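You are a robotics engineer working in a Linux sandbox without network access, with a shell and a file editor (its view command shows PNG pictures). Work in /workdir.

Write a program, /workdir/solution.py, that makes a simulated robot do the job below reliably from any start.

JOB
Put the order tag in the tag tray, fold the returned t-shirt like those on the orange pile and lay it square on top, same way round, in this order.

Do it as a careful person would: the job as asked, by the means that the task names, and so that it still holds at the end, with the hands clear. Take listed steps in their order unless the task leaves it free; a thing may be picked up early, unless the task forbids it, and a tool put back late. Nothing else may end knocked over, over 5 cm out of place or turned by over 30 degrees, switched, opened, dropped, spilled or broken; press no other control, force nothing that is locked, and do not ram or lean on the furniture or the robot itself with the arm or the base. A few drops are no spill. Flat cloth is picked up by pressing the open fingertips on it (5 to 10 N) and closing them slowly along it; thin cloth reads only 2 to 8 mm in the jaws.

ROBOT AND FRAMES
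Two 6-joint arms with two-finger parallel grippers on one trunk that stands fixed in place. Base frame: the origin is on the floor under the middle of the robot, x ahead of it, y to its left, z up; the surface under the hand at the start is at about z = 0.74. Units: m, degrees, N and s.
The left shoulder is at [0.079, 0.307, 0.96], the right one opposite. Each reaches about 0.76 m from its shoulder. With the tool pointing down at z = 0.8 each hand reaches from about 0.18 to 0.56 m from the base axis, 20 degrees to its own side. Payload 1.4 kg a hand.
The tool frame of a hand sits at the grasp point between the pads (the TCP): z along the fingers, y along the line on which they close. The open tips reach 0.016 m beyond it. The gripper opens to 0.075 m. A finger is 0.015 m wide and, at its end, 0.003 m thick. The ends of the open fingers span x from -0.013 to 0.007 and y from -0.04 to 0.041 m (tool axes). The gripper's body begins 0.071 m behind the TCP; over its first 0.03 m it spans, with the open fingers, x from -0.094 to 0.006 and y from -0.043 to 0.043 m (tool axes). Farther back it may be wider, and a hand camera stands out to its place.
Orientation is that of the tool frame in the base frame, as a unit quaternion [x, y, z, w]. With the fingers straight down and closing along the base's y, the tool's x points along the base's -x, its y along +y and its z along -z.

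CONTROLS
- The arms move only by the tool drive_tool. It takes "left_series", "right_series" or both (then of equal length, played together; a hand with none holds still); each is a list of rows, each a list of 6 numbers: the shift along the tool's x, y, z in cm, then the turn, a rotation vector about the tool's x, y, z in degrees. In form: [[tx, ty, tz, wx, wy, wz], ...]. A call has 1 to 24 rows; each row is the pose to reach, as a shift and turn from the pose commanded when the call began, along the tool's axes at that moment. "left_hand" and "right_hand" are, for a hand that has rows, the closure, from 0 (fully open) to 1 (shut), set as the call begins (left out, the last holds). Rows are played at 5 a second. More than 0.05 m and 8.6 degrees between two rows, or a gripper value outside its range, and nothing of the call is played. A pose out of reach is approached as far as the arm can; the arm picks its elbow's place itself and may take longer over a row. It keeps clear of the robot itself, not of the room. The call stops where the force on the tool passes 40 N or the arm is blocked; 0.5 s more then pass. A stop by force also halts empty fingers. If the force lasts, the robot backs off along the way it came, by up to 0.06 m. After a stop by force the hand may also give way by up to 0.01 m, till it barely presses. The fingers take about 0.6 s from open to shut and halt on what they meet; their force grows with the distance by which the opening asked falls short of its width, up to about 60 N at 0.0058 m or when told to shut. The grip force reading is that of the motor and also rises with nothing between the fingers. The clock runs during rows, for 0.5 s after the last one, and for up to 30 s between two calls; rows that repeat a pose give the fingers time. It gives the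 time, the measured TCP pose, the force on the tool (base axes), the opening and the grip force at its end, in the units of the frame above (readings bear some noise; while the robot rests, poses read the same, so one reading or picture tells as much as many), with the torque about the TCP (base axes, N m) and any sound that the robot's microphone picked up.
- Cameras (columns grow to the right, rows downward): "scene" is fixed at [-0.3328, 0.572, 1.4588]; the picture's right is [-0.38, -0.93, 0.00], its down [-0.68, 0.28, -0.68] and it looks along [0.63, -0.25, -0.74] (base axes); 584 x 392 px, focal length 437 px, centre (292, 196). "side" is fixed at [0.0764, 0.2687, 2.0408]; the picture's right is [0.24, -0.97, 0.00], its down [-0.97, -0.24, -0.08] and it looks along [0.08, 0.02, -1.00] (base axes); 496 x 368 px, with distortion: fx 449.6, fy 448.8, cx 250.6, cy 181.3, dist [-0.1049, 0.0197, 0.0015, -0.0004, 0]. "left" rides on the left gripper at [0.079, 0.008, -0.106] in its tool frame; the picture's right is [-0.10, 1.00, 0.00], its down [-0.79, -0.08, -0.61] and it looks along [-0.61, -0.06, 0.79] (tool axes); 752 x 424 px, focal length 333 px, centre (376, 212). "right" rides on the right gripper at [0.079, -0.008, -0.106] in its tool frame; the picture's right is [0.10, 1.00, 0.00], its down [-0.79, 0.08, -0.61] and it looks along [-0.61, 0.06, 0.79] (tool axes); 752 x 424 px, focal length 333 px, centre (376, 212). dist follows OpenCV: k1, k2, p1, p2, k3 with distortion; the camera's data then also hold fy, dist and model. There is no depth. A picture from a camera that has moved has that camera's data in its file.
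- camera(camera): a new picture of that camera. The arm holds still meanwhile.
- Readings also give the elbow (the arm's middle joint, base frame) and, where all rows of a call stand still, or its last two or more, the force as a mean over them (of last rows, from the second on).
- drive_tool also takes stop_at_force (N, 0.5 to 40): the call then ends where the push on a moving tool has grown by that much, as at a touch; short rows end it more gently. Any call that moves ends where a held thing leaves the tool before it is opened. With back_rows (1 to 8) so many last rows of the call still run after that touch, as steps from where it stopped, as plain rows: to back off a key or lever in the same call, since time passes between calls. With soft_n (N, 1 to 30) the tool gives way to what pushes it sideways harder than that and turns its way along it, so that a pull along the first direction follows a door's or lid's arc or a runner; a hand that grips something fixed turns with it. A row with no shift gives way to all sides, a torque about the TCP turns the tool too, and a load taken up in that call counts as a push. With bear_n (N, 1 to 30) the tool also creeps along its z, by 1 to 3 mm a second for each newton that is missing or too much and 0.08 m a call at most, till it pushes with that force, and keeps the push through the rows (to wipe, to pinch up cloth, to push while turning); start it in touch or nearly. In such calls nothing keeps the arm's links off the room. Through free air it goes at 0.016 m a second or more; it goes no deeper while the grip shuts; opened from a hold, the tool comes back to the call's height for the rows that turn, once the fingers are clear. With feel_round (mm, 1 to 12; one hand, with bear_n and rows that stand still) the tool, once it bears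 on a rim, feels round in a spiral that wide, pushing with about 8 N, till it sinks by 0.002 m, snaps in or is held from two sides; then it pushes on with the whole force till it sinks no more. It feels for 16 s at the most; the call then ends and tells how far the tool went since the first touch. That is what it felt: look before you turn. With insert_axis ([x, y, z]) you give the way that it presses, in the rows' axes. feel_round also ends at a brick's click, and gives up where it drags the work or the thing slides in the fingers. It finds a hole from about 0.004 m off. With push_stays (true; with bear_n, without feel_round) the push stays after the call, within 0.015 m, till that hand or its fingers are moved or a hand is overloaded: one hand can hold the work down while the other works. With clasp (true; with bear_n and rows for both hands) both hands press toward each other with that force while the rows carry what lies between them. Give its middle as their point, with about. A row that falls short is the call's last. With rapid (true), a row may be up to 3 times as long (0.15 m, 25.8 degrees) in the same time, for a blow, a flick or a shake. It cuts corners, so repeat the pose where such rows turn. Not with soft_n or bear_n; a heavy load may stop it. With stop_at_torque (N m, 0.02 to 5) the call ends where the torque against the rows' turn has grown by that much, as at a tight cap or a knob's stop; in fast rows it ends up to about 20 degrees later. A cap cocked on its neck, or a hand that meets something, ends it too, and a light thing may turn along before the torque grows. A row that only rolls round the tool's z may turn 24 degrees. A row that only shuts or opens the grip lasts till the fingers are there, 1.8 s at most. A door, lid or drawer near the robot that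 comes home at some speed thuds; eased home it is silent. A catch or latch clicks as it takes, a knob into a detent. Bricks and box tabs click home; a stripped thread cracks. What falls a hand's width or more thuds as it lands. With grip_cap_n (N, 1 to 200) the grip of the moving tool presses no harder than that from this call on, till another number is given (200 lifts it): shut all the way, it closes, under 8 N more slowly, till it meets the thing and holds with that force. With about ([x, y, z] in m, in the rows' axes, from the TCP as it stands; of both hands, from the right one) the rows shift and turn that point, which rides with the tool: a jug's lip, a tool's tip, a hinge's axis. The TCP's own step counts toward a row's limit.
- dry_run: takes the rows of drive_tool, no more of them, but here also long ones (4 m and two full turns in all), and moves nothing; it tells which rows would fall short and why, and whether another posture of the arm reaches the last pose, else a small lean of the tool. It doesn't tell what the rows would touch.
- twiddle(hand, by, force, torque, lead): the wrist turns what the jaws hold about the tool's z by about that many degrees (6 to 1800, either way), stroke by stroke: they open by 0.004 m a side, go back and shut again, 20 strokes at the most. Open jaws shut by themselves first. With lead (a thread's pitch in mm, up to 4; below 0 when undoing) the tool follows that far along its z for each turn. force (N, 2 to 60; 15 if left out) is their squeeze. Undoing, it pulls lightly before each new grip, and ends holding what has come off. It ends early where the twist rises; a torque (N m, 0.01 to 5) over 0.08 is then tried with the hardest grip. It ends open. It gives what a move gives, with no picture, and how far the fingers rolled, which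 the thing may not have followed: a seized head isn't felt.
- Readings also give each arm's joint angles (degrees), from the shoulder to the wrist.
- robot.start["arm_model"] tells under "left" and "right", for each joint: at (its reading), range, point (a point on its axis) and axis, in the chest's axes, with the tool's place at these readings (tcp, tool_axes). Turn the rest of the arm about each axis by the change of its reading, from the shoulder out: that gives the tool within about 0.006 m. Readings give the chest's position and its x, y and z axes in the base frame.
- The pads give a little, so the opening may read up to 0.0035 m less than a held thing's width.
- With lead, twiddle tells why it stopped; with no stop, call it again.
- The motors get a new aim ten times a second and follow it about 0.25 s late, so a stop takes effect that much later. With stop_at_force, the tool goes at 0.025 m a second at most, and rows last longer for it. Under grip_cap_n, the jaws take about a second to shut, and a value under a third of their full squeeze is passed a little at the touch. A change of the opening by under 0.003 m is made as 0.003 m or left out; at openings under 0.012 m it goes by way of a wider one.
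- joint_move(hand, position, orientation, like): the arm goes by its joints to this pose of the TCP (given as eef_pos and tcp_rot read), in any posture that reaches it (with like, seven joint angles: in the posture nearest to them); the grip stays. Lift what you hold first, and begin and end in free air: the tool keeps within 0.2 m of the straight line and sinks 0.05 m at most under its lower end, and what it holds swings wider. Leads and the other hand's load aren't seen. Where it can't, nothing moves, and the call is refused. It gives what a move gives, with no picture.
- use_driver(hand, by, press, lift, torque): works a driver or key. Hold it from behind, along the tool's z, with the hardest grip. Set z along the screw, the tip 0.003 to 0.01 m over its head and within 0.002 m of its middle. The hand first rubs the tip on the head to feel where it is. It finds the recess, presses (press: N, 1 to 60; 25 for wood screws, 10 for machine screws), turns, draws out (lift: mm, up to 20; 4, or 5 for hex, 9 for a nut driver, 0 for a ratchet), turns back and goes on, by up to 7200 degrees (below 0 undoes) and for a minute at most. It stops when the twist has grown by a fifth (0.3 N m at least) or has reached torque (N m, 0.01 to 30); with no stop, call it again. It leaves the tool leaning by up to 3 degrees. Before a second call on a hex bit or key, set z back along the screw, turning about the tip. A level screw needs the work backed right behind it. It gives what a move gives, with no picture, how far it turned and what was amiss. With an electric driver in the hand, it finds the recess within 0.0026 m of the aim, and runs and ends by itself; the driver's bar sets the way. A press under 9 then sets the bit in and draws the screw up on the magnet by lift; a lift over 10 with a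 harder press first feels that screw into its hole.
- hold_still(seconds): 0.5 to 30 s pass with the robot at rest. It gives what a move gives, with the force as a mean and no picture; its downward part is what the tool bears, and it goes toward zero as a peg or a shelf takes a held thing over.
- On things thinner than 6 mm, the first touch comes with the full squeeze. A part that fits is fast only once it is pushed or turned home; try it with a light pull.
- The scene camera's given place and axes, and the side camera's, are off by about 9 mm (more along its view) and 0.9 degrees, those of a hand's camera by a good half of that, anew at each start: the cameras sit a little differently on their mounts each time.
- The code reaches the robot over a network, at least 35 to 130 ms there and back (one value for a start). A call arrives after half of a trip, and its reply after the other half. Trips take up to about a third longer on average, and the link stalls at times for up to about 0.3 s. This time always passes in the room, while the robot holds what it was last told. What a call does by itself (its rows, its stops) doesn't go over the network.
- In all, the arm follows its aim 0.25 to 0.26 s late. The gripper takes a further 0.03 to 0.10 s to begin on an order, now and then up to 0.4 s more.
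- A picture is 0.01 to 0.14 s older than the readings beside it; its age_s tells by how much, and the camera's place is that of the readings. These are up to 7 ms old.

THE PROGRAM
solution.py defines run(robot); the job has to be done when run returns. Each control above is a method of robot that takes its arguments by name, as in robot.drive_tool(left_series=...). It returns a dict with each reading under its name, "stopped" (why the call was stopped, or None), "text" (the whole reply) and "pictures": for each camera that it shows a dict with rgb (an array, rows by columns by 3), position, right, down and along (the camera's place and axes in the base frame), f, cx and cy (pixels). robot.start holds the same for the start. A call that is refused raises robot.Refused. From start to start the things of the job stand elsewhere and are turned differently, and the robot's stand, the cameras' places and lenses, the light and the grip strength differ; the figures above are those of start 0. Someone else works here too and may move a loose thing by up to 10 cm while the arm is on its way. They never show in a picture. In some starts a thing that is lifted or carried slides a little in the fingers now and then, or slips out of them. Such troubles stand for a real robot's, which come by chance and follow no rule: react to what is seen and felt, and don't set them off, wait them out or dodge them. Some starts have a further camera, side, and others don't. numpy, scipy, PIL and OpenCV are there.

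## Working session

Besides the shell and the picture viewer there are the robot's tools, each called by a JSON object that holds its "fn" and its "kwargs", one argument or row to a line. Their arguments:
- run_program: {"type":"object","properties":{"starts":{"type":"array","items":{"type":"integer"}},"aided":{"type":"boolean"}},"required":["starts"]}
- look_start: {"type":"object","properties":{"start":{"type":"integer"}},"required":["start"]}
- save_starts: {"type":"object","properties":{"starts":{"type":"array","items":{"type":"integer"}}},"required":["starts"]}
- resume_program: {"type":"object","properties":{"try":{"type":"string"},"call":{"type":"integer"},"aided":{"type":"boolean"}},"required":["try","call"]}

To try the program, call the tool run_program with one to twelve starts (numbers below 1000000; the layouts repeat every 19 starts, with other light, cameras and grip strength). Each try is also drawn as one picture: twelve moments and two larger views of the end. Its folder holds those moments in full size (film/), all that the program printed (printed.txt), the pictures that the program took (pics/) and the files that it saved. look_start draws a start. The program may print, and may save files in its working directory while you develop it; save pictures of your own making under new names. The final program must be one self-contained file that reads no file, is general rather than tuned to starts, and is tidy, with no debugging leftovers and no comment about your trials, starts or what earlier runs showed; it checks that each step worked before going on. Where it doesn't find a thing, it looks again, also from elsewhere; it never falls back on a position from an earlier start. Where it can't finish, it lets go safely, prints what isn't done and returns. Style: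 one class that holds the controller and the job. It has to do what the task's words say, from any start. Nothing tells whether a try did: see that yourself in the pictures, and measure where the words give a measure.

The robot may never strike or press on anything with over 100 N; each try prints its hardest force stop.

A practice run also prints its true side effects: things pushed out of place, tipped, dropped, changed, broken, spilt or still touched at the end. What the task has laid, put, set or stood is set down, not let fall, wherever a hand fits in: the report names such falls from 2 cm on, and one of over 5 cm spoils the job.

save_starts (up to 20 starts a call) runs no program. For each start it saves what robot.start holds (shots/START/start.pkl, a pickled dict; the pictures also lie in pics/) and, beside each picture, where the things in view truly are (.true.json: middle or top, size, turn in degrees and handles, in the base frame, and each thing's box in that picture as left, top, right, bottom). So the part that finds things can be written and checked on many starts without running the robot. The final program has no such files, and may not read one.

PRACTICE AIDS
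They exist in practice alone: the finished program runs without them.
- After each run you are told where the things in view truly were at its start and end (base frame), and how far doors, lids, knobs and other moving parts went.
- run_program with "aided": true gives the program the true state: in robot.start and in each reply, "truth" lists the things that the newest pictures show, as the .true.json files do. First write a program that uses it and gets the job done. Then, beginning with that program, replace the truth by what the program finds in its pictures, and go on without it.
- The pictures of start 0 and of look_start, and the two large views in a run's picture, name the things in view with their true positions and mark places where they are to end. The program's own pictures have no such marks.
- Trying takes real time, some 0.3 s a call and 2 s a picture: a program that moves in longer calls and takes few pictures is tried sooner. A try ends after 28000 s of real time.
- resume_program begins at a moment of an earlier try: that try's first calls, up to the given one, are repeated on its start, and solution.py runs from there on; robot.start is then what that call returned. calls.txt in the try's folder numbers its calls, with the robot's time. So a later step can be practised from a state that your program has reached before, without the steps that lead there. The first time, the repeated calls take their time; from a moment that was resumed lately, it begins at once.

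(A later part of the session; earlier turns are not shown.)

```bash
cd /workdir && cat src/b_seeing.py
```

```text
    # -------------------------------------------------------------------- seeing

    @staticmethod
    def classify(rgb):
        """What each pixel shows, going by its hue against the table's, and its redness."""
        image = cv2.GaussianBlur(rgb.astype(np.float32), (0, 0), 1.0) + 4
        red, blue = np.log(image[..., 0] / image[..., 1]), np.log(image[..., 2] / image[..., 1])
        teal = (red < -0.14) & (np.abs(blue) < 0.15) & (image[..., 1] > 50)
        table_red, table_blue, table_green = (
            [np.median(channel[teal]) for channel in (red, blue, image[..., 1])] if teal.sum() > 500
            else (-0.23, -0.02, 110))
        red, blue = red - table_red - 0.23, blue - table_blue - 0.02
        labels = np.full(red.shape, OTHER, np.uint8)
        labels[(red < -0.125) & (np.abs(blue) < 0.2) & (image[..., 1] > 30)] = TABLE
        labels[(blue > 0.15) & (red < 0)] = TRAY
        labels[(red > 0.09) & (blue < -0.1)] = CLOTH
        bright = image[..., 1] > 1.08 * table_green
        labels[(red > 0) & (red < 0.24) & (blue < -0.1) & bright] = PRINT
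        labels[(blue < -0.33) & (red > -0.15) & (red < 0.16) & (image[..., 1] > 0.85 * table_green)] = TAG
        return labels, red

    def shoot(self, camera):
        """A new picture with what is needed to place its camera."""
        picture = self.call('camera', camera=camera)['pictures'][camera]
        labels, red = self.classify(picture['rgb'])
        return {'camera': camera, 'labels': labels, 'red': red, 'rgb': picture['rgb'],
                'focal': np.array([picture['f'], picture.get('fy') or picture['f']]),
                'centre': np.array([picture['cx'], picture['cy']]), 'dist': picture.get('dist'),
                'position': np.array(picture['position']),
                'axes': np.array([picture['right'], picture['down'], picture['along']]),
                'tool': self.read_pose(camera) if camera in HANDS else None}

    def eye(self, view, errors=None):
        """The true position and axes of a picture's camera."""
        errors = self.errors[view['camera']] if errors is None else errors
        turn = Rotation.from_rotvec(errors[:3], degrees=True).as_matrix()
        if view['tool'] is None:
            return view['position'] + errors[3:6], view['axes'] @ turn.T
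        read, read_axes = view['tool']
        position, axes = self.chain(view['camera'], self.joints_for(view['camera'], read, read_axes) + errors[6:])[2]
        return (position + axes @ (read_axes.T @ (view['position'] - read) + errors[3:6]),
                view['axes'] @ (axes @ turn @ read_axes.T).T)

    def pixels_of(self, view, points):
        """Where points appear in a picture; far outside it if they lie behind the camera."""
        position, axes = self.eye(view)
        local = (np.asarray(points) - position) @ axes.T
        flat = local[..., :2] / np.maximum(local[..., 2:], 1e-3)
        if view['dist'] is not None:
            k1, k2, p1, p2, k3 = view['dist']
            x, y = flat[..., 0], flat[..., 1]
            square = np.minimum(x * x + y * y, 1.5)
            gain = 1 + square * (k1 + square * (k2 + square * k3))
            flat = np.stack([x * gain + 2 * p1 * x * y + p2 * (square + 2 * x * x),
                             y * gain + p1 * (square + 2 * y * y) + 2 * p2 * x * y], -1)
        return np.clip(flat * view['focal'] + view['centre'], -5000, 5000)

    @staticmethod
    def rays_of(view, pixels):
        """Pixels as undistorted rays in the camera's axes."""
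        flat = (np.asarray(pixels, float).reshape(-1, 2) - view['centre']) / view['focal']
        if view['dist'] is not None and len(flat):
            flat = cv2.undistortPoints(flat[:, None], np.eye(3), np.array(view['dist'], float))[:, 0]
        return np.c_[flat, np.ones(len(flat))]

    def on_plane(self, view, rays, height):
        """Where rays meet the level plane at a height above the table."""
        position, axes = self.eye(view)
        rays = rays @ axes
        return position[:2] + rays[:, :2] * (TABLE_Z + height - position[2]) / np.minimum(rays[:, 2:], -0.02)

    def sample(self, view, image, grid, height, border=0):
        """An image of a view, read at a grid of places in a level plane."""
        pixels = self.pixels_of(view, np.dstack([grid, np.full(grid.shape[:2], TABLE_Z + height)])).astype(np.float32)
        mode = cv2.INTER_NEAREST if image.dtype == np.uint8 else cv2.INTER_LINEAR
        return cv2.remap(image, pixels, None, mode, borderValue=border)

    @staticmethod
    def grid(low, high, step):
        return np.dstack(np.meshgrid(np.arange(low[0], high[0], step), np.arange(low[1], high[1], step), indexing='ij'))

    @staticmethod
    def morph(mask, operation, size):
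        kernel = cv2.getStructuringElement(cv2.MORPH_ELLIPSE, (size, size))
        return cv2.morphologyEx(mask.astype(np.uint8), operation, kernel) > 0

    @staticmethod
    def outlines(mask):
        contours = cv2.findContours(mask.astype(np.uint8), cv2.RETR_EXTERNAL, cv2.CHAIN_APPROX_NONE)[0]
        return [contour[:, 0] for contour in contours]

    @staticmethod
    def thinned(points, count):
        return points[::max(1, int(np.ceil(len(points) / count)))]

    def solid(self, thing, place):
        """Points round the foot and the top of a thing that stands at a place."""
        (length, width, height), radius = self.sizes[thing], CORNER_RADIUS[thing]
        rim = self.direction(np.arange(15, 360, 30)).T
        rim = self.to_base(place, np.sign(rim) * (np.array([length, width]) / 2 - radius) + 1.035 * radius * rim)
        return np.vstack([np.c_[rim, np.full(len(rim), TABLE_Z + rise)] for rise in (0, height)])

    def blobs(self, view, thing):
        """Patches of a thing's colour on the table: their middles, areas and edges against the table."""
        labels = view['labels']
        mask = (labels == CLOTH) | (labels == PRINT) if thing == 'pile' else labels == COLOUR[thing]
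        backdrop = (labels == TABLE) | ((labels == TRAY) & (thing == 'tag'))
        backdrop = self.morph(self.morph(backdrop, cv2.MORPH_OPEN, 3), cv2.MORPH_DILATE, 9)
        backdrop[:3], backdrop[-3:], backdrop[:, :3], backdrop[:, -3:] = False, False, False, False
        found = []
        for outline in self.outlines(self.morph(mask, cv2.MORPH_CLOSE, 5)):
            edge = outline[backdrop[outline[:, 1], outline[:, 0]]]
            if len(edge) < max(15, 0.25 * len(outline)):
                continue
            plan = self.on_plane(view, self.rays_of(view, outline), self.sizes[thing][2] / 2)
            middle = (plan.min(axis=0) + plan.max(axis=0)) / 2
            area = cv2.contourArea(cv2.convexHull(plan.astype(np.float32))) / np.prod(self.sizes[thing][:2])
            if self.outside(self.table, middle) < 0.02 and 0.25 < area < 4:
                found.append({'middle': middle, 'whole': len(edge) / len(outline), 'plan': plan,
                              'rays': self.rays_of(view, self.thinned(edge, 50)),
                              'sun': self.sun_in(view, outline, SIZES[thing][2]) if thing == 'pile' and not self.loaded
                              else None})
        return found

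    def sun_in(self, view, outline, height):
        """The ray to the print's disc, if it shows whole within an outline."""
        for patch in self.outlines(self.morph(view['labels'] == PRINT, cv2.MORPH_OPEN, 3)):
            if len(patch) < 12 or cv2.pointPolygonTest(outline, patch.mean(axis=0), False) < 0:
                continue
            rays = self.rays_of(view, patch)
            plan = self.on_plane(view, rays, height).astype(np.float32)
            area, radius = cv2.contourArea(plan), cv2.minEnclosingCircle(plan * 1000)[1] / 1000
            if 0.02 < radius < 0.034 and area > 0.66 * np.pi * radius ** 2:
                return rays.mean(axis=0)
        return None

    def read_print(self, views, guess, height):
        """The place of a folded shirt as its print gives it, its turn being roughly known; or None."""
        disc, found = self.grid((-0.07, -0.07), (0.07, 0.07), 0.0015), []
        ring = np.abs(np.linalg.norm(disc, axis=-1) - 0.051) < 0.019
        for view in views:
            rim = self.to_base(guess, PILE_SUN + 0.06 * self.direction(np.arange(0, 360, 30)).T)
            outline = self.pixels_of(view, [self.point(spot, height) for spot in rim]).astype(np.float32)
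            ray = self.sun_in(view, outline, height) if view['tool'] else None
            if ray is not None:
                sun = (*self.on_plane(view, ray[None], height)[0], guess[2])
                rays = disc[ring & (self.sample(view, view['labels'], self.to_base(sun, disc), height) == PRINT)]
                phase = np.exp(1j * SUN_RAYS * np.arctan2(rays[:, 1], rays[:, 0])).sum() / max(len(rays), 400)
                if abs(phase) > 0.4:
                    turn = guess[2] + np.degrees(np.angle(-phase)) / SUN_RAYS
                    found.append([*self.to_base((*sun[:2], turn), np.negative(PILE_SUN)), turn])
        return np.median(found, axis=0) if found else None

    def shape_misfit(self, view, eye, thing, place, blob):
        """How many pixels a patch's edge, and the print in it, lie from where a thing at a place has them."""
        local = (self.solid(thing, place) - eye[0]) @ eye[1].T
        flat = local[:, :2] / np.maximum(local[:, 2:], 0.02)
        hull = flat[cv2.convexHull(flat.astype(np.float32), returnPoints=False)[:, 0]]
        normals = (np.roll(hull, -1, axis=0) - hull) @ [[0, -1], [1, 0]]
        normals /= np.linalg.norm(normals, axis=1, keepdims=True) + 1e-12
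        misses = (blob['rays'][:, :2] @ normals.T - (hull * normals).sum(axis=1)).max(axis=1) * view['focal'][0] + 0.5
        if blob['sun'] is None:
            return misses
        sun = eye[1] @ (self.point(self.to_base(place, PILE_SUN), self.sizes[thing][2]) - eye[0])
        return np.r_[misses, np.tile((blob['sun'][:2] - sun[:2] / max(sun[2], 0.02)) * view['focal'], 20)]

    def table_rim(self, view):
        """Rays along the borders of the table's colour that no thing of the job makes."""
        labels = view['labels']
        keep = ~self.morph(self.morph((labels == TRAY) | (labels == TAG) | (view['red'] > 0.3), cv2.MORPH_OPEN, 3),
                           cv2.MORPH_DILATE, 15)
        keep[:4], keep[-4:], keep[:, :4], keep[:, -4:] = False, False, False, False
        rim = [outline for outline in self.outlines(self.morph(labels == TABLE, cv2.MORPH_OPEN, 5)) if len(outline) > 150]
        rim = np.vstack(rim + [np.zeros((0, 2), int)])
        rays = self.rays_of(view, rim[keep[rim[:, 1], rim[:, 0]]])
        return self.thinned(rays[np.abs(self.rim_misfit(view, self.eye(view), self.table, rays)) < 30], 150)

    def rim_misfit(self, view, eye, table, rays):
        """How many pixels the rays pass from the nearest edge of the table."""
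        corners = self.to_base(table, np.array([[1, 1], [1, -1], [-1, -1], [-1, 1]]) * np.array(table[3:5]) / 2)
        corners = (np.c_[corners, np.full(4, TABLE_Z)] - eye[0]) @ eye[1].T
        lines = np.cross(corners, np.roll(corners, -1, axis=0))
        misses = rays @ (lines / np.linalg.norm(lines[:, :2], axis=1, keepdims=True)).T * view['focal'][0] + 0.5
        return misses[np.arange(len(rays)), np.abs(misses).argmin(axis=1)]

    @staticmethod
    def adjust(start, spread, terms, scales):
        """Robust least squares. Terms are (indices, function of those values, weight); spread is the prior's."""
        values = np.array(start, float)
        for scale in scales:
            normal, slope = np.diag(spread ** -2.0), (values - start) / spread ** 2
            for indices, misfit, weight in terms:
                residual = misfit(values[indices])
                nudges = np.diag(1e-3 * spread[indices])
                jacobian = np.stack([(misfit(values[indices] + nudge) - residual) / nudge.sum() for nudge in nudges], 1)
                jacobian[np.abs(jacobian * spread[indices]).max(axis=1) > 1000] = 0
                weights = weight / (1 + (residual / scale) ** 2) ** 2
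                normal[np.ix_(indices, indices)] += jacobian.T @ (weights[:, None] * jacobian)
                slope[indices] += jacobian.T @ (weights * residual)
            values -= np.linalg.solve(normal, slope)
        return values

    def find_table(self, views):
        """The rectangle that holds the most of the table's colour and the least else."""
        grid = self.grid((-0.6, -1.3), (1.4, 1.3), 0.01)
        seen = np.array([self.sample(view, view['labels'], grid, 0, 255) for view in views])
        score = np.clip((seen == TABLE).sum(axis=0) - 0.6 * (seen == OTHER).sum(axis=0), -1, 1)
        points, score = grid[score != 0], score[score != 0]
        best = (0, None)
        for turn in np.arange(-45.0, 45.0):
            cells = np.round(self.to_local((0, 0, turn), points) * 100).astype(int) + 200
            limits = np.array([[0, 400], [0, 400]])
            for axis in (0, 1, 0, 1):
                within = (cells[:, 1 - axis] >= limits[1 - axis, 0]) & (cells[:, 1 - axis] <= limits[1 - axis, 1])
                gains = score[within] if limits.max() < 400 else np.maximum(score[within], 0) - 0.1
                total = np.cumsum(np.bincount(cells[within, axis], gains, 400))
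                end = (total - np.minimum.accumulate(total)).argmax()
                limits[axis] = end - total[end::-1].argmin() + 1, end
            gain = total[end] - total[:end + 1].min()
            if gain > best[0]:
                best = gain, (*self.to_base((0, 0, turn), limits.mean(axis=1) / 100 - 2), turn,
                              *(np.diff(limits)[:, 0] + 1) / 100)
        if best[0] < 1000:
            raise RuntimeError('the table is not to be seen')
        self.table = np.array(best[1])

    def wall(self):
        """A box for the wall at the table's right end, with a margin for the forearm."""
        turn = self.table[2] + 90 * (self.table[4] > self.table[3])
        left = self.direction(turn) * np.sign(self.direction(turn)[1])
        return (*(self.table[:2] - (max(self.table[3:]) / 2 + 0.47) * left), turn, 1.0, 4.0, 0.0, 3.0)

    def sightings(self, views, thing, near, within=0.09):
        """For each view that shows it, the patch of a thing that is near a place."""
        found = []
        for view in views:
            blobs = [blob for blob in self.blobs(view, thing) if np.linalg.norm(blob['middle'] - near[:2]) < within]
            if blobs:
                found.append((view, max(blobs, key=lambda blob: len(blob['plan']))))
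        return found

    def locate(self, views, thing, tolerance=1.5):
        """Find a thing where its shape best explains the pictures; whether it was found."""
        middles = []
        for blob in sorted((blob for view in views for blob in self.blobs(view, thing)), key=lambda blob: -blob['whole']):
            if all(np.linalg.norm(blob['middle'] - middle) > 0.07 for middle in middles):
                middles.append(blob['middle'])
        best = (15, None)
        for middle in middles[:4]:
            terms = [(np.arange(3), lambda place, view=view, eye=self.eye(view), blob=blob:
                      self.shape_misfit(view, eye, thing, place, blob), 1.0)
                     for view, blob in self.sightings(views, thing, middle)]
            for turn in range(0, 360 if thing == 'pile' else 180, 45):
                place = self.adjust([*middle, turn], np.array([0.05, 0.05, 60]), terms,
                                    np.geomspace(40, 2 * tolerance, 9))
                support = sum((1 / (1 + (misfit(place) / tolerance) ** 2)).sum() for _, misfit, _ in terms)
                if support > best[0]:
                    best = support, place
        if best[1] is not None:
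            self.places[thing] = best[1]
        return best[1] is not None

    def calibrate(self, views):
        """Fit the joints' offsets, the cameras' mounts, the table and the things to all pictures at once."""
        names = [*self.errors, *self.places, 'table']
        blocks = [*(np.zeros(12) for _ in self.errors), *self.places.values(), self.table]
        spreads = ([[0.5] * 3 + [0.005] * 3 + [2.0] * 6 if name in HANDS else [0.9] * 3 + [0.01] * 3 + [1.0] * 6
                    for name in self.errors] + [[0.04, 0.04, 20]] * len(self.places) + [[0.04, 0.04, 4, 0.06, 0.06]])
        index = dict(zip(names, np.split(np.arange(sum(map(len, blocks))), np.cumsum([len(b) for b in blocks]))))
        terms = []
        for view in views:
            rays = self.table_rim(view)
            if len(rays):
                terms.append((np.r_[index[view['camera']], index['table']], lambda values, view=view, rays=rays:
                              self.rim_misfit(view, self.eye(view, values[:12]), values[12:], rays), 0.03))
        for thing, place in self.places.items():
            for view, blob in self.sightings(views, thing, place):
                terms.append((np.r_[index[view['camera']], index[thing]],
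                              lambda values, view=view, thing=thing, blob=blob: self.shape_misfit(
                                  view, self.eye(view, values[:12]), thing, values[12:], blob),
                              0.03 if thing == 'pile' else 0.08))
        values = self.adjust(np.concatenate(blocks), np.concatenate(spreads), terms, np.geomspace(40, 2.5, 14))
        self.errors = {name: values[index[name]] for name in self.errors}
        self.places = {thing: values[index[thing]] for thing in self.places}
        self.table = values[index['table']]

    def lookout(self, hand, target, swing=0.0, distance=0.3, height=0.3, roll=0.0):
        """A pose from which a hand's camera sees a place on the table past the fingers."""
        limits = (-62, 115) if hand == 'left' else (-115, 62)
        azimuth, far = np.clip(self.azimuth(hand, target) + swing, *limits), self.radius(hand, target)
        for radius in np.arange(np.clip(far - distance, 0.17, 0.4), 0.16, -0.03):
            tilt = self.bearing((height, far - radius)) - self.bearing((height, distance))
            pose = self.raised(hand, azimuth, radius, height, roll, max(tilt, 0))
            if pose:
                return pose
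        return self.rest_pose(hand)

    def peek(self, hand, pose):
        self.travel(hand, pose, 0.18, opening=0.0)
        return self.shoot(hand)

    def survey(self):
        """Look all round, find the table, the tray, the tag and the pile, and calibrate on them."""
        self.move({hand: [self.rest_pose(hand)] for hand in HANDS}, opening=0.0)
        views = [self.shoot(camera) for camera in (*self.fixed_cameras, *HANDS)]
        for hand, side in zip(HANDS, (1, -1)):
            views += [self.peek(hand, self.raised(hand, side * azimuth, 0.2, 0.3)) for azimuth in (70, 5, -45)]
            self.rest([hand])
        self.find_table(views)
        self.fixtures = [*ROBOT_PARTS, self.wall()]
        for thing in SIZES:
            self.locate(views, thing, 8)
        for hand in HANDS:
            targets = sorted([place[:2] for place in self.places.values()] + [np.array(self.table[:2])],
                             key=lambda target: self.azimuth(hand, target))
            for target, roll in zip(targets, itertools.cycle((35, -35))):
                if self.radius(hand, target) < 0.85:
                    views.append(self.peek(hand, self.lookout(hand, target, -roll / 2, 0.08, 0.19, roll)))
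                    views.append(self.peek(hand, self.lookout(hand, target, roll / 4, 0.25, 0.36, -roll / 2)))
            self.rest([hand])
        for tolerance in (8, 2):
            for thing in SIZES:
                self.locate(views, thing, tolerance)
            self.calibrate(views)
        self.fixtures = [*ROBOT_PARTS, self.wall()]
        return views
```

```bash
cd /workdir && cat src/c_tag.py
```

```text
    def nearer_hand(self, place):
        return min(HANDS, key=lambda hand: self.radius(hand, place[:2]))

    def look_for(self, thing):
        """Find a thing afresh, where it was last seen or else all round; the pictures that show it."""
        if thing in self.places:
            place = self.places[thing]
            hand = self.nearer_hand(place)
            views = [self.peek(hand, self.lookout(hand, place, swing, 0.14, 0.26, -2 * swing)) for swing in (-10, 10)]
            if self.locate(views, thing):
                return views
        views = []
        for hand, side in zip(HANDS, (1, -1)):
            views += [self.peek(hand, self.raised(hand, side * azimuth, radius, 0.3))
                      for azimuth, radius in ((-50, 0.2), (-20, 0.33), (10, 0.2), (40, 0.33), (80, 0.2))]
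            self.rest([hand])
        views += [self.shoot(camera) for camera in self.fixed_cameras]
        if not self.locate(views, thing):
            raise RuntimeError(f'the {thing} is not to be seen')
        return views

    # ------------------------------------------------------------------- the tag

    def grip_width(self, hand):
        return self.reading[hand + '_grip_width']

    def correct(self, hand, pose):
        """A pose shifted to make up for how far the hand now trails its command."""
        miss = self.aimed(hand)[0] - self.actual(hand)[0]
        return pose[0] + np.clip(miss, -0.008, 0.008), pose[1]

    def tag_grasp(self, hands):
        """The hand and pose that take the tag most squarely, across its width if possible."""
        tag, options = self.places['tag'], []
        for hand, quarter in itertools.product(hands, range(4)):
            heading = tag[2] + 90 * quarter
            pose = self.level_stance(hand, self.point(tag, 0.02), [heading])
            if pose is None:
                continue
            fingers = tag[:2] + np.outer([-0.042, 0.042], self.direction(heading + 90))
            cramped = max(0, 0.012 - min(self.outside(box, fingers).min() for box in self.obstacles()))
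            cost = (self.angle_between(pose[1], self.attitude(heading)) + 40 * (quarter % 2) + 5000 * cramped
                    + 0.1 * abs(self.wrap(heading - self.azimuth(hand, tag)))
                    + 500 * max(0, self.radius(hand, self.places['tray'][:2]) - 0.55))
            options.append((cost, hand, pose))
        if not options:
            raise RuntimeError('the tag is out of reach')
        return min(options, key=lambda option: option[0])[1:]

    def pick_tag(self):
        """The hand that now holds the tag, or None."""
        hand = self.tag_grasp(HANDS)[0]
        for _ in range(4):
            before = self.places['tag']
            position, axes = self.tag_grasp([hand])[1]
            self.travel(hand, self.lean(hand, position + 0.06 * UP, axes), 0.1, FULL_OPENING, 0.235)
            if not self.locate([self.shoot(hand)], 'tag'):
                return None
            after = self.places['tag']
            if np.linalg.norm(after[:2] - before[:2]) < 0.012 and abs(self.wrap(after[2] - before[2], 180)) < 8:
                break
        position = self.point(self.places['tag'], 0.02)
        self.move({hand: [(position + 0.035 * UP, axes)]}, 0.1)
        if self.move({hand: [self.correct(hand, (position, axes))]}, 0.08):
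            self.set_jaws([hand], 0.0, grip_cap_n=25)
        self.holding[hand] = 0.03 < self.grip_width(hand) < 0.068
        if self.holding[hand]:
            return hand
        self.set_jaws([hand], FULL_OPENING)
        return None

    def tray_stance(self, hand, grasp):
        """A pose that sets the tag down in the tray, leaning as nearly as possible as in the grasp."""
        tray, options = self.places['tray'], []
        inward = -self.direction(self.azimuth(hand, tray))
        for shift, turn in itertools.product((0.0, 0.018), range(-90, 91, 15)):
            axes = self.turn(2, self.azimuth(hand, tray) + turn - self.bearing(grasp[:, 1]) + 90) @ grasp
            pose = self.lean(hand, self.point(tray[:2] + shift * inward, 0.026), axes)
            if pose is not None:
                lean = self.angle_between(axes, pose[1])
                options.append((lean + 100 * shift + 0.02 * abs(turn),
                                (pose[0] + 0.02 * np.sin(np.radians(lean)) * UP, pose[1])))
        if not options:
            raise RuntimeError('the tray is out of reach')
        return min(options, key=lambda option: option[0])[1]

    def carry_tag(self, hand):
        grasp, width = self.aimed(hand)[1], self.grip_width(hand)
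        for _ in range(4):
            before = self.places['tray']
            position, axes = self.tray_stance(hand, grasp)
            above = self.lean(hand, self.point(position, 0.075), axes)
            if not self.move({hand: self.way_over(hand, above, 0.075)}, 0.15) or self.grip_width(hand) < 0.02:
                break
            if not self.locate([self.shoot(camera) for camera in (hand, *self.fixed_cameras)], 'tray'):
                self.places['tray'] = before
            if np.linalg.norm(self.places['tray'][:2] - before[:2]) < 0.015:
                self.move({hand: [self.correct(hand, (position, axes))]}, 0.08)
                break
        self.holding[hand] = False
        self.set_jaws([hand], min(FULL_OPENING, width + 0.014))
        position, axes = self.aimed(hand)
        self.move({hand: [self.lean(hand, self.point(position, 0.1), axes)]}, 0.15)

    def put_tag_in_tray(self):
        for _ in range(6):
            self.look_for('tray')
            self.look_for('tag')
            if self.outside(self.box_of('tray'), self.places['tag']) < -0.02:
                return
            hand = self.pick_tag()
            if hand:
                self.carry_tag(hand)
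                self.places['tag'] = self.places['tray']
        raise RuntimeError('the tag is not in the tray')
```

```bash
cd /workdir && sed -n 1,260p src/d_cloth.py
```

```text
    # -------------------------------------------------------- seeing the t-shirt

    def clearance(self, points, things=('tray', 'pile')):
        """How far points are from things."""
        return np.minimum.reduce([np.ones(np.shape(points)[:-1]), *(self.outside(box, points) for box in self.obstacles(things))])

    def room(self, points, things=('tray', 'pile')):
        """How far points are from the table's edge and from things."""
        return np.minimum(-self.outside(self.table, points), self.clearance(points, things))

    def chart(self, views, height=0.005):
        """The t-shirt from above: cells that some picture shows as cloth and none as table."""
        grid = self.grid((-0.1, -0.9), (1.0, 0.8), CELL)
        seen = []
        for view in views:
            labels = view['labels'].copy()
            for thing in ('tray', 'pile'):
                corners = self.solid(thing, self.places[thing])
                corners[:, :2] += 0.12 * (corners[:, :2] - self.places[thing][:2])
                pixels = self.pixels_of(view, corners)
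                if np.abs(pixels).max() < 5000:
                    hidden = cv2.fillConvexPoly(np.zeros_like(labels), cv2.convexHull(pixels.astype(np.int32)), 1)
                    labels[(hidden > 0) & (labels != TABLE)] = OTHER
            seen.append(self.sample(view, labels, grid, height))
        seen = np.array(seen)
        cloth = ((seen == CLOTH) | (seen == PRINT)).any(axis=0) & ~(seen == TABLE).any(axis=0)
        cloth = self.morph(cloth & (self.outside(self.table, grid) < 0.002), cv2.MORPH_OPEN, 3)
        outlines = self.outlines(self.morph(cloth, cv2.MORPH_CLOSE, 5))
        if not outlines or max(map(cv2.contourArea, outlines)) * CELL ** 2 < 0.003:
            return None
        outline = max(outlines, key=cv2.contourArea)
        mask = cv2.fillPoly(np.zeros(cloth.shape, np.uint8), [outline], 1) > 0
        printed = self.morph(mask, cv2.MORPH_ERODE, 3) & ((seen == PRINT).sum(axis=0) > 0.5 * (seen == CLOTH).sum(axis=0))
        return {'grid': grid, 'mask': mask, 'points': grid[mask], 'print': grid[printed], 'views': views,
                'outline': grid[outline[:, 1], outline[:, 0]], 'middle': grid[mask].mean(axis=0),
                'area': mask.sum() * CELL ** 2, 'height': height}

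    def watch(self, middle, height=0.005):
        """Look at the t-shirt, thought to lie round a place, from several sides."""
        for attempt in range(3):
            views = []
            for hand in HANDS:
                if self.radius(hand, middle) < 0.75 or attempt:
                    for swing, distance in ((-12, 0.36), (12, 0.2)) if hand == 'left' else ((12, 0.36), (-12, 0.2)):
                        views.append(self.peek(hand, self.lookout(hand, middle, swing * (1 + 2 * attempt), distance)))
                self.rest([hand])
            shirt = self.chart(views + [self.shoot(camera) for camera in self.fixed_cameras], height)
            if shirt and (attempt or np.linalg.norm(shirt['middle'] - middle) < 0.2):
                return shirt
            middle = shirt['middle'] if shirt else middle
        raise RuntimeError('the t-shirt is not to be seen')

    @staticmethod
    def tip(shirt, spot):
        """A point of the outline, with the way into the cloth and the share of cloth round it."""
        near = shirt['points'][np.linalg.norm(shirt['points'] - spot, axis=1) < 0.04]
        inward = near.mean(axis=0) - spot
        return {'at': spot, 'inward': inward / np.linalg.norm(inward), 'cover': len(near) * CELL ** 2 / (np.pi * 0.04 ** 2)}

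    def tips(self, shirt):
        """The corners of the outline, sharpest first."""
        found = []
        for tip in sorted((self.tip(shirt, spot) for spot in shirt['outline'][::2]), key=lambda tip: tip['cover']):
            if tip['cover'] < 0.4 and all(np.linalg.norm(tip['at'] - other['at']) > 0.06 for other in found):
                found.append(tip)
        return found

    def edge_near(self, shirt, spot):
        """The point of the cloth's edge that is nearest to a spot, and the way into the cloth there."""
        outline = shirt['outline']
        index = np.linalg.norm(outline - spot, axis=1).argmin()
        piece = outline[np.arange(index - 6, index + 7) % len(outline)]
        middle = piece.mean(axis=0)
        along, inward = np.linalg.svd(piece - middle)[2]
        near = shirt['points'][np.linalg.norm(shirt['points'] - middle, axis=1) < 0.02]
        return middle + along * (along @ (outline[index] - middle)), inward * np.sign(inward @ (near.mean(axis=0) - middle))

    @staticmethod
    def beyond(polygon, points):
        """How far points lie outside a polygon; negative within it."""
        edges = np.roll(polygon, -1, axis=0) - polygon
        spans = np.asarray(points)[..., None, :] - polygon
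        shares = np.clip((spans * edges).sum(axis=-1) / (edges ** 2).sum(axis=-1), 0, 1)
        distances = np.linalg.norm(spans - shares[..., None] * edges, axis=-1).min(axis=-1)
        angles = np.degrees(np.arctan2(spans[..., 1], spans[..., 0]))
        winding = ShirtFolder.wrap(np.roll(angles, -1, axis=-1) - angles).sum(axis=-1)
        return np.where(np.abs(winding) > 180, -distances, distances)

    def fit(self, shirt, polygon, place):
        """The place (x, y, turn), near a given one, at which a pattern's outline best agrees with the cloth's."""
        outline = self.thinned(shirt['outline'], 250)
        terms = [(np.arange(3), lambda place: 1000 * self.beyond(polygon, self.to_local(place, outline)), 0.05)]
        return self.adjust(place, np.array([0.02, 0.02, 5]), terms, np.geomspace(15, 5, 6))

    @staticmethod
    def sun_on(shirt):
        """Where the print is, if most of it shows; else None."""
        return np.median(shirt['print'], axis=0) if len(shirt['print']) * CELL ** 2 > 0.002 else None

    def recognise(self, shirt):
        """The place of the hem's middle and the way to the collar, for cloth that lies more or less open."""
        step, centre = 4 * CELL, np.array([0.21, 0.0])
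        window = self.grid((-0.4, -0.4), (0.405, 0.405), step) + centre
        body = self.beyond(BODY, window) / step
        whole = np.minimum(self.beyond(SHIRT, window) / step, body)
        # Cloth counts for a place within the pattern and against it outside, most of all near the hem's edges.
        worth = np.select([whole > 0, body > 0, window[..., 0] > 0.25], [np.maximum(0.5 - 0.8 * whole, -2), 0.6, 0.7], 1.0)
        worth = (worth - 2 * body * np.exp(-body ** 2 / 4) * (window[..., 0] < 0.18)).astype(np.float32)
        cloth = cv2.resize(shirt['mask'].astype(np.float32), None, fx=0.25, fy=0.25, interpolation=cv2.INTER_AREA)
        spots, sun = shirt['grid'][0, 0] + step * (self.grid((0, 0), cloth.shape, 1) + 0.375), self.sun_on(shirt)
        best = (-np.inf, None)
        for turn in range(0, 360, 6):
            turned = cv2.warpAffine(worth, cv2.getRotationMatrix2D((40, 40), turn, 1), worth.shape,
                                    borderMode=cv2.BORDER_REPLICATE)
            score = cv2.filter2D(cloth, -1, turned, borderType=cv2.BORDER_CONSTANT)
            if sun is not None:
                misses = np.linalg.norm(spots + self.to_base((0, 0, turn), SHIRT_SUN - centre) - sun, axis=-1)
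                score = score + 150 / (1 + (misses / 0.03) ** 2)
            if score.max() > best[0]:
                best = score.max(), np.r_[self.to_base((*spots.reshape(-1, 2)[score.argmax()], turn), -centre), turn]
        return best[1]

    def corners(self, shirt, place):
        """The tips that stand for the hem's ends and the sleeves, in turn round the cloth, each with a cost for doubt."""
        local, found = self.to_local(place, shirt['outline']), []
        for side, part in ((-1, 'hem'), (-1, 'sleeve'), (1, 'sleeve'), (1, 'hem')):
            corner, outward, slack = ((0.0, 0.155), (-1.0, 1.0), 0.025) if part == 'hem' else ((0.31, 0.21), (0.3, 1.0), 0.045)
            index = (local * [1, side] @ outward).argmax()
            doubt = max(0.0, np.linalg.norm(local[index] * [1, side] - corner) / slack - 1)
            found.append({**self.tip(shirt, shirt['outline'][index]), 'part': part, 'doubt': 0.6 * doubt})
        return found

    def realign(self, hand, shirt, spot):
        """How far from its charted place a hand's camera, close by, sees the cloth's edge round a spot."""
        view = self.shoot(hand)
        table = self.morph(self.morph(view['labels'] == TABLE, cv2.MORPH_OPEN, 3), cv2.MORPH_DILATE, 11)
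        edge = np.vstack(self.outlines(self.morph(view['labels'] == CLOTH, cv2.MORPH_OPEN, 5)) + [np.zeros((0, 2), int)])
        points = self.on_plane(view, self.rays_of(view, edge[table[edge[:, 1], edge[:, 0]]]), shirt['height'])
        points = self.thinned(points[np.linalg.norm(points - spot, axis=1) < 0.1], 80)
        if len(points) < 20:
            return np.zeros(2)
        outline = shirt['outline'][::3]
        terms = [(np.arange(2), lambda shift: 1000 * self.beyond(outline, points - shift), 2 / len(points))]
        return self.adjust(np.zeros(2), np.full(2, 0.004), terms, np.geomspace(25, 5, 6))

    # ------------------------------------------------------------ handling cloth

    def pinch_margin(self, hand, points, things=('tray', 'pile')):
        """Roughly how far within a hand's reach for a pinch the points lie."""
        radius = self.radius(hand, points)
        return np.minimum.reduce([PINCH_REACH - radius, radius - 0.18, self.outside(MOUNTING_PLATE, points) - 0.075,
                                  -self.outside(self.table, points) - 0.01, self.clearance(points, things) - 0.045])

    def pinch_choices(self, hand, spot, heading):
        """All poses with level fingertips at a spot, best first, each with a cost for leaning and for its heading."""
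        if self.room(spot, ['pile']) < 0.008 or self.clearance(spot, ['tray']) < 0.04:
            return []
        azimuth, choices = self.azimuth(hand, spot), []
        for swing, tilt in itertools.product(range(-105, 106, 15), range(-28, 45, 8)):
            axes = self.attitude(azimuth + swing, tilt)
            pose = self.point(spot, 0) - FINGER_TIP * axes[:, 2], axes
            if all(self.reaches(hand, pose[0] + rise * UP, axes) for rise in (-0.004, 0.04)):
                choices.append((abs(self.wrap(azimuth + swing - heading, 180)) + abs(tilt) + 0.1 * abs(swing), pose))
        return sorted(choices, key=lambda choice: choice[0])

    def best_ways(self, choices):
        """Of each hand's ways, given with their costs, the cheapest that leave the arms room; or None."""
        if not all(choices.values()):
            return None
        if len(choices) == 1:
            return {hand: min(choice, key=lambda option: option[0])[1] for hand, choice in choices.items()}
        left, right = (np.array([[self.balls(hand, pose) for pose in way] for _, way in choices[hand]]) for hand in HANDS)
        gaps = np.array([(np.linalg.norm(balls[:, :, None, :3] - right[:, :, None, :, :3], axis=-1)
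                          - balls[:, :, None, 3] - right[:, :, None, :, 3]).min(axis=(1, 2, 3)) for balls in left])
        costs = np.add.outer(*([cost for cost, _ in choices[hand]] for hand in HANDS))
        best = np.unravel_index((costs - 4000 * np.minimum(gaps, 0.04) + 1e4 * (gaps < ARMS_GAP)).argmin(), gaps.shape)
        return {hand: choices[hand][index][1] for hand, index in zip(HANDS, best)} if gaps[best] >= ARMS_GAP else None

    def holding_at(self, hand, tip, axes):
        """The pose with the fingertips at a point that differs least from these axes, or None."""
        for twist in (0, -12, 12, -24, 24, -36, 36, -50, 50):
            pose = tip - FINGER_TIP * axes[:, 2], self.turn(2, twist) @ axes
            for _ in range(2):
                pose = pose and self.lean(hand, tip - FINGER_TIP * pose[1][:, 2], pose[1])
            if pose:
                return pose
        return None

    def plan_hold(self, tips, turns, heading):
        """Ways that pinch at each hand's first point and lead the tips through the others, turned as asked; or None."""
        choices = {}
        for hand, points in tips.items():
            choices[hand] = []
            for cost, first in self.pinch_choices(hand, points[0][:2], heading)[:40]:
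                way, strain = [first], []
                for tip, turn in zip(points[1:], turns[1:]):
                    way.append(self.holding_at(hand, tip, turn @ first[1]))
                    if way[-1] is None or self.angle_between(way[-1][1], way[-2][1]) > 75:
                        break
                    strain.append(self.angle_between(way[-1][1], turn @ first[1]))
                else:
                    choices[hand].append((cost + np.mean(strain) + strain[-1], way))
        return self.best_ways(choices)

    def shifted(self, hand, pose, shift):
        """A pose moved by a level shift, and leaned if it then has to."""
        return self.lean(hand, pose[0] + np.r_[shift, 0], pose[1]) or pose

    def hover(self, poses, opening):
        """Take empty hands to poses near each other, one after the other."""
        if len(poses) == 1:
            self.travel(*next(iter(poses.items())), 0.1, opening)
            return
        second = max(poses, key=lambda hand: self.gap_on_way(hand, self.way_over(hand, poses[hand], 0.1),
                                                             poses[self.other(hand)]))
        self.travel(self.other(second), poses[self.other(second)], 0.1, opening)
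        self.travel(second, poses[second], 0.1, opening, make_way=False)

    def close_on_cloth(self, aims, force):
        """Come down on the cloth, bear on it and shut the fingers."""
        self.move({hand: [(position + 0.014 * UP, axes)] for hand, (position, axes) in aims.items()}, 0.12)
        self.move({hand: [self.correct(hand, (position + 0.005 * UP, axes))] for hand, (position, axes) in aims.items()}, 0.1)
        self.holding.update(dict.fromkeys(aims, True))
        light = list(aims)
        for _ in range(4):
            self.move({hand: [self.aimed(hand)] * 3 for hand in light}, bear_n=force)
            light = [hand for hand in light if self.reading[hand + '_wrist_force'][2] < 4]
            if not light:
                break
        self.set_jaws(aims, 0.0, bear_n=force, grip_cap_n=60)

    def pinch(self, poses, shirt, opening=0.04):
        """Pinch the cloth at a pose for each hand; the corrections of the aims, or None if one got none."""
        self.hover({hand: self.lean(hand, position + 0.05 * UP, axes) for hand, (position, axes) in poses.items()}, opening)
        shifts = {hand: self.realign(hand, shirt, position[:2]) for hand, (position, _) in poses.items()}
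        if max(map(np.linalg.norm, shifts.values())) > 0.035:
            return None
        for attempt in range(3):
            aims = {}
            for hand, (position, axes) in poses.items():
                inward = shirt['middle'] - position[:2]
                # Leaning fingers slide forward as they bear down, so they start a little short.
                aims[hand] = self.shifted(hand, (position, axes), shifts[hand] - 0.018 * axes[:2, 2]
                                          + 0.005 * attempt * inward / np.linalg.norm(inward))
            self.close_on_cloth(aims, 6 + attempt)
            poses = {hand: pose for hand, pose in poses.items() if not self.has_cloth(hand)}
            if not poses:
                return shifts
            self.move({hand: [(aims[hand][0] + 0.025 * UP, aims[hand][1])] for hand in poses}, 0.12)
            self.set_jaws(poses, opening + 0.008 * (attempt + 1))
        return None

    def has_cloth(self, hand):
        return self.grip_width(hand) > 0.0008

    def let_go(self, hands, stroke=None, opening=0.025):
        """Open the fingers, stroke the pinched end flat if asked to, and draw them up out of the cloth."""
        self.set_jaws(hands, opening)
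        if stroke:
```

```bash
cd /workdir && sed -n 260,500p src/d_cloth.py
```

```text
        if stroke:
            self.move(stroke, 0.1)
        self.holding.update(dict.fromkeys(hands, False))
        self.raise_hands(hands, 0.07)

    def set_down(self):
        """Lower whatever cloth the hands hold on a free part of the table, and let go."""
        hands = [hand for hand in HANDS if self.holding[hand] and self.has_cloth(hand)
                 and self.aimed(hand)[0][2] > TABLE_Z + 0.16]
        self.part_arms()
        if len(hands) == 2:
            end = self.plan_lay(0.3, 0.2, 0.15)
            self.lay_out(min(self.hands_apart(), 0.45), end, 0.2)
        elif hands:
            hand = hands[0]
            self.let_go([self.other(hand)])
            self.travel(self.other(hand), self.rest_pose(self.other(hand)), 0.2, make_way=False)
            self.trail(hand, [])
        self.let_go(HANDS)

    def pair(self, middle, facing, width, height):
        """Poses of both hands side by side, on a line across the direction that they face."""
        poses = {}
        for hand, side in zip(HANDS, (0.5, -0.5)):
            spot = np.asarray(middle) + side * width * self.direction(facing + 90)
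            roll = np.clip(0.7 * self.wrap(facing - self.azimuth(hand, spot)), -50, 50)
            poses[hand] = self.stance(hand, self.point(spot, height), roll)
        return poses

    def move_pair(self, steps, **options):
        poses = [pose for pose in (self.pair(*step) for step in steps) if all(pose.values())]
        return bool(poses) and self.move({hand: [pose[hand] for pose in poses] for hand in HANDS}, **options)

    # ----------------------------------------------------------------- spreading

    def hands_apart(self):
        return np.linalg.norm(self.actual('left')[0] - self.actual('right')[0])

    def hanging_place(self):
        """Where the hands hold the cloth up: ahead of the robot, well over the table."""
        spots = np.c_[np.full(41, 0.44), np.linspace(-0.2, 0.2, 41)]
        return spots[(np.minimum(self.room(spots), 0.16) - 0.1 * np.abs(spots[:, 1])).argmax()]

    def plan_lift(self, poses, centre):
        """Waypoints that raise two pinches and turn them square to the robot without the arms' meeting; or None."""
        left, right = (poses[hand][0][:2] for hand in HANDS)
        middle, facing = (left + right) / 2, self.wrap(self.bearing(left - right) - 90)
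        width, high, best = max(0.22, np.linalg.norm(left - right) - 0.02), self.hanging_place(), (ARMS_GAP, None)
        for turns, heights in (((0.8, 0.45), (0.22, 0.38)), ((0.6, 0.25), (0.14, 0.3)), ((0.55, 0.1), (0.07, 0.15))):
            steps = [self.pair((middle + centre) / 2, turns[0] * facing, width, heights[0]),
                     self.pair((centre + high) / 2, turns[1] * facing, width, heights[1]),
                     self.pair(high, 0.0, width, HANG_HEIGHT)]
            ways = {hand: [(position, axes), self.lean(hand, position + 0.04 * UP, axes),
                           *(step[hand] for step in steps if all(step.values()))] for hand, (position, axes) in poses.items()}
            gap = all(steps[-1].values()) and min(self.least_gap(ways), 0.04)
            if gap > best[0]:
                best = gap, {hand: way[1:] for hand, way in ways.items()}
        return best[1]

    def lift_and_stretch(self, ways):
        """Raise both pinches, part them till the cloth is taut and shake it; the taut width, or None if it slipped."""
        high, width = self.hanging_place(), np.linalg.norm(ways['left'][-1][0] - ways['right'][-1][0])
        if not self.move(ways):
            return None
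        while width - self.hands_apart() < 0.015:
            width += 0.035
            if width > 0.6 or not self.move_pair([(high, 0.0, width, HANG_HEIGHT)]):
                return None
        width = self.hands_apart() - 0.012
        shaken = self.move_pair([(high, 0.0, width, HANG_HEIGHT - dip) for dip in (0, 0.09, 0, 0.09, 0, 0)], speed=0.6)
        return width if shaken and all(map(self.has_cloth, HANDS)) else None

    def best_lay(self, facings, rate):
        """The best rating of a lay and its end (x, y, facing); rate gets a function from the lay's frame to the base's."""
        ends = self.grid((0.1, -0.5), (0.72, 0.5), 0.01).reshape(-1, 2)
        scores = np.array([rate(lambda ahead, across: ends + self.to_base((0, 0, facing), (ahead, across)), facing)
                           - 1e-4 * abs(facing) for facing in facings])
        facing, end = np.unravel_index(scores.argmax(), scores.shape)
        return scores.max(), np.array([*ends[end], facings[facing]])

    def plan_lay(self, width, depth, margin=0.03, hem=None):
        """Where the hands end that lay cloth ahead of them, or behind them, so that its far tips can be pinched next;
        or the hem's ends, if the hem hangs from a hand."""
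        def rate(at, facing):
            room = np.minimum.reduce([self.room(at(ahead, across)) for ahead in np.linspace(0, depth, 5)
                                      for across in np.linspace(-1, 1, 7) * (0.02 + (width + ahead / depth * (0.33 - width)) / 2)])
            reach = np.minimum.reduce([part for hand, side in SIDES.items() for part in (
                self.pinch_margin(hand, at(0, side * width / 2), ()) + 0.02,
                -self.outside(self.table, at(0, side * width / 2)) - margin,
                HIGH_REACH - self.radius(hand, at(depth, side * width / 2)))])
            if hem is None:
                wanted = [(hand, depth - 0.02, side * 0.135) for hand, side in SIDES.items()]
            else:
                across = SIDES[hem] * (width / 2 - 0.01)
                wanted = [(hem, max(depth - 0.04, 0), across), (self.other(hem), min(depth + 0.04, 0), across)]
            onward = np.minimum(*(self.pinch_margin(hand, at(ahead, across)) for hand, ahead, across in wanted))
            return (np.minimum(room, 0.03) + 3 * np.minimum(reach, 0.0) + 0.5 * np.minimum(onward, 0.04)
                    + 1.5 * np.minimum(onward, 0.01) + 5e-4 * min(SIDES.get(hem, 0) * facing, 30))
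        return self.best_lay(np.arange(-60.0, 61.0, 7.5), rate)[1]

    def plan_final_lay(self, things=('tray', 'pile')):
        """A rating of the best lay for folding, by the hem and with the collar towards the robot, and its end."""
        def rate(at, _):
            def least(measure, alongs, acrosses):
                return np.minimum.reduce([measure(at(-along, across)) for along in alongs for across in acrosses])

            def inside(points):
                return -self.outside(self.table, points)
            body = least(lambda points: self.clearance(points, things), np.linspace(-0.02, 0.38, 6), np.linspace(-0.157, 0.157, 5))
            sleeves = least(lambda points: self.room(points, things), (0.23, 0.31), (-0.22, 0.22))
            lying = np.minimum(least(inside, (0, 0.38), (-0.09, 0.09)) - 0.015, least(inside, (0.32,), (0,)) - 0.07)
            near = least(lambda points: self.outside(MOUNTING_PLATE, points) - 0.05, (0.41,), (-0.075, 0.075))
            far = np.minimum.reduce([reach - self.radius(hand, at(along, side * across)) for hand, side in SIDES.items()
                                     for reach, along, across in ((PINCH_REACH, -0.005, 0.146), (0.68, 0.015, 0.06),
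                                                                  (PINCH_REACH, -0.38, 0.075))])
            return (np.minimum(body - 0.045, 0) + 0.3 * np.minimum(sleeves - 0.02, 0) + np.minimum(lying, 0)
                    + 2 * np.minimum(near, 0) + 2 * np.minimum(far, 0)
                    + 0.15 * np.minimum(far, 0.03) + 0.1 * np.minimum(np.minimum(near, lying), 0.04))
        return self.best_lay(np.arange(-45.0, 46.0, 5.0), rate)

    @staticmethod
    def descent(run, length):
        """Distances from the end and heights by which a hand lays down cloth that hangs from it."""
        return [(run, length + 0.02), *np.linspace((run - 0.012, min(run, length) - 0.01), (0.025, 0.028), 6), (0.0, 0.02)]

    def lay_out(self, width, end, depth):
        """Lay the hanging cloth so that it ends ahead of the hands by a depth, or behind them if that is negative."""
        way, length = np.sign(depth) * self.direction(end[2]), abs(depth)
        run = max([run for run in np.arange(0.1, length + 0.02, 0.01)
                   if all(self.pair(end[:2] + (run + 0.01) * way, end[2], width, length + 0.02).values())], default=0.1)
        if not self.move_pair([(end[:2] + run * way, end[2], width, HANG_HEIGHT - 0.04)], speed=0.15):
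            return False
        self.call('hold_still', seconds=1.0)
        if not self.move_pair([(end[:2] + along * way, end[2], width, height) for along, height in self.descent(run, length)],
                              speed=0.18):
            return False
        self.let_go(HANDS, {hand: [self.shifted(hand, self.aimed(hand), -0.025 * way)] for hand in HANDS})
        return True

    def holds(self, shirt, place, tried):
        """Ways to hold the t-shirt by two tips, most promising first: the tips, the kind of hold and how to lay it."""
        options = [(4 - 3 * min(np.linalg.norm(left['at'] - right['at']), 0.3) + left['cover'] + right['cover'],
                    (left, right), 'any') for left, right in itertools.permutations(self.tips(shirt), 2)]
        corners = self.corners(shirt, place) if shirt['area'] > HEAP_AREA else []
        for index, step in itertools.product(range(len(corners)), (1, -1)):
            left, right = corners[index], corners[(index + step) % 4]
            # Taken clockwise, the side that lies on top hangs towards the robot.
            back_shows = (step == -1) == (self.sun_on(shirt) is None)
            kind = left['part'], right['part'], back_shows
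            options.append((LAYS_LEFT.get(kind, 1.15) + left['doubt'] + right['doubt'] + 0.4 * tried[kind], (left, right), kind))
        ranked = []
        for cost, (left, right), kind in options:
            across = self.wrap(self.bearing(left['at'] - right['at']) - 90)
            if abs(across) < 115 and np.linalg.norm(left['at'] - right['at']) > 0.16:
                ranked.append((cost + 0.3 * (across / 90) ** 2 + 0.15 * self.chance.random(), (left, right), across, kind))
        return [option[1:] for option in sorted(ranked, key=lambda option: option[0])]

    def plan_grasp(self, shirt, place, tried):
        """The best hold that the hands can take: its kind, the poses for pinching and the way up; or None."""
        for tips, across, kind in self.holds(shirt, place, tried):
            choices = {}
            for hand, tip in zip(HANDS, tips):
                spots = (tip['at'] + inset * tip['inward'] for inset in (0.022, 0.034, 0.046))
                choices[hand] = next(filter(None, (self.pinch_choices(hand, spot, 0.5 * across) for spot in spots)), [])
            ways = self.best_ways({hand: [(cost, [pose]) for cost, pose in choice] for hand, choice in choices.items()})
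            poses = ways and {hand: way[0] for hand, way in ways.items()}
            lift = poses and self.plan_lift(poses, shirt['middle'])
            if lift:
                return kind, poses, lift
        return None

    def trail(self, hand, way):
        """Lead the hand that holds the cloth along a way, then lay the cloth in a line where both can take its ends."""
        middles = self.grid((0.15, -0.5), (0.65, 0.5), 0.02).reshape(-1, 2)
        best = (-np.inf, None)
        for angle in np.arange(20.0, 161.0, 10.0):
            half = 0.2 * self.direction(angle)
            room = np.minimum.reduce([self.room(middles + share * half) for share in np.linspace(-1, 1, 9)]) - 0.08
            reach = np.minimum(self.pinch_margin('left', middles + half), self.pinch_margin('right', middles - half))
            score = np.minimum(room, 0.05) + 2 * np.minimum(reach, 0.08) - 1e-4 * abs(angle - 90) - 0.05 * np.abs(middles[:, 1])
            if score.max() > best[0]:
                best = score.max(), (middles[score.argmax()] - half, middles[score.argmax()] + half)
        start, end = best[1] if hand == 'left' else best[1][::-1]
        way = [*way, (start, 0.52), *((end + share * (start - end), 0.025 + 0.45 * share ** 0.9) for share in np.linspace(1, 0, 7))]
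        self.move({hand: [pose for pose in (self.stance(hand, self.point(*step)) for step in way) if pose]})
        self.let_go([hand])

    def fetch(self, shirt):
        """Lift the t-shirt with one hand, by a tip if one can be had, and lay it before both."""
        tips = [tip['at'] + 0.022 * tip['inward'] for tip in self.tips(shirt)]
        for spot in [*self.chance.permutation(tips), *self.chance.permutation(shirt['points'])[:100]]:
            hand = self.nearer_hand(spot)
            choices = self.pinch_margin(hand, spot) > 0 and self.pinch_choices(hand, spot, self.azimuth(hand, spot))
            if choices:
                if self.pinch({hand: choices[0][1]}, shirt):
                    self.trail(hand, [(spot, 0.07), ((spot + shirt['middle']) / 2, 0.25), (shirt['middle'], 0.45)])
                return
        raise RuntimeError('the t-shirt is out of reach')

    def lies_flat(self, shirt, place):
        """Whether the t-shirt lies face down with its collar towards the robot and its body spread out."""
        local = self.to_local(place, shirt['outline'])
        body = (local[:, 0] < 0.2) | (np.abs(local[:, 1]) < 0.1)
        return (np.percentile(np.abs(self.beyond(SHIRT, local[body])), 90) < 0.02 and shirt['area'] > 0.115
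                and abs(self.wrap(place[2])) > 120 and len(shirt['print']) * CELL ** 2 < 0.0008)

    def shake_out(self, shirt, place, tried):
        """Lift the t-shirt and lay it again, more open than it was; whether that was the lay for folding."""
        grasp = self.plan_grasp(shirt, place, tried)
        if grasp is None:
            self.fetch(shirt)
            return False
        kind, poses, lift = grasp
        tried[kind] += 1
        width = self.pinch(poses, shirt) and self.lift_and_stretch(lift)
        if not width:
            return False
        if kind == ('hem', 'hem', True) and width < 0.335:
            return self.lay_out(width, self.plan_final_lay()[1], -0.42)
        if kind != 'any' and kind[0] != kind[1] and 0.3 < width < 0.42:
            # Held by a side, it is laid face up, so that the hem's ends then come into the proper hands.
            depth = 0.34 if kind[2] else -0.34
            self.lay_out(width, self.plan_lay(width, depth, hem=HANDS[kind.index('hem')]), depth)
        else:
            depth, margin = (0.33, 0.03) if shirt['area'] > HEAP_AREA else (0.25, 0.12)
            self.lay_out(width, self.plan_lay(width, depth, margin), depth)
        return False

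    def spread(self, shirt):
        """Lay the t-shirt flat, face down, with its collar towards the robot; its chart and its place."""
        tried, place = collections.Counter(), self.recognise(shirt)
        for _ in range(MOST_LAYS):
            final = self.shake_out(shirt, place, tried)
            if any(self.holding.values()):
                self.set_down()
            shirt = self.watch(self.hanging_place())
            place = self.recognise(shirt)
            if final and self.lies_flat(shirt, self.fit(shirt, SHIRT, place)):
                return shirt, self.fit(shirt, SHIRT, place)
        raise RuntimeError('the t-shirt is not spread out')
```

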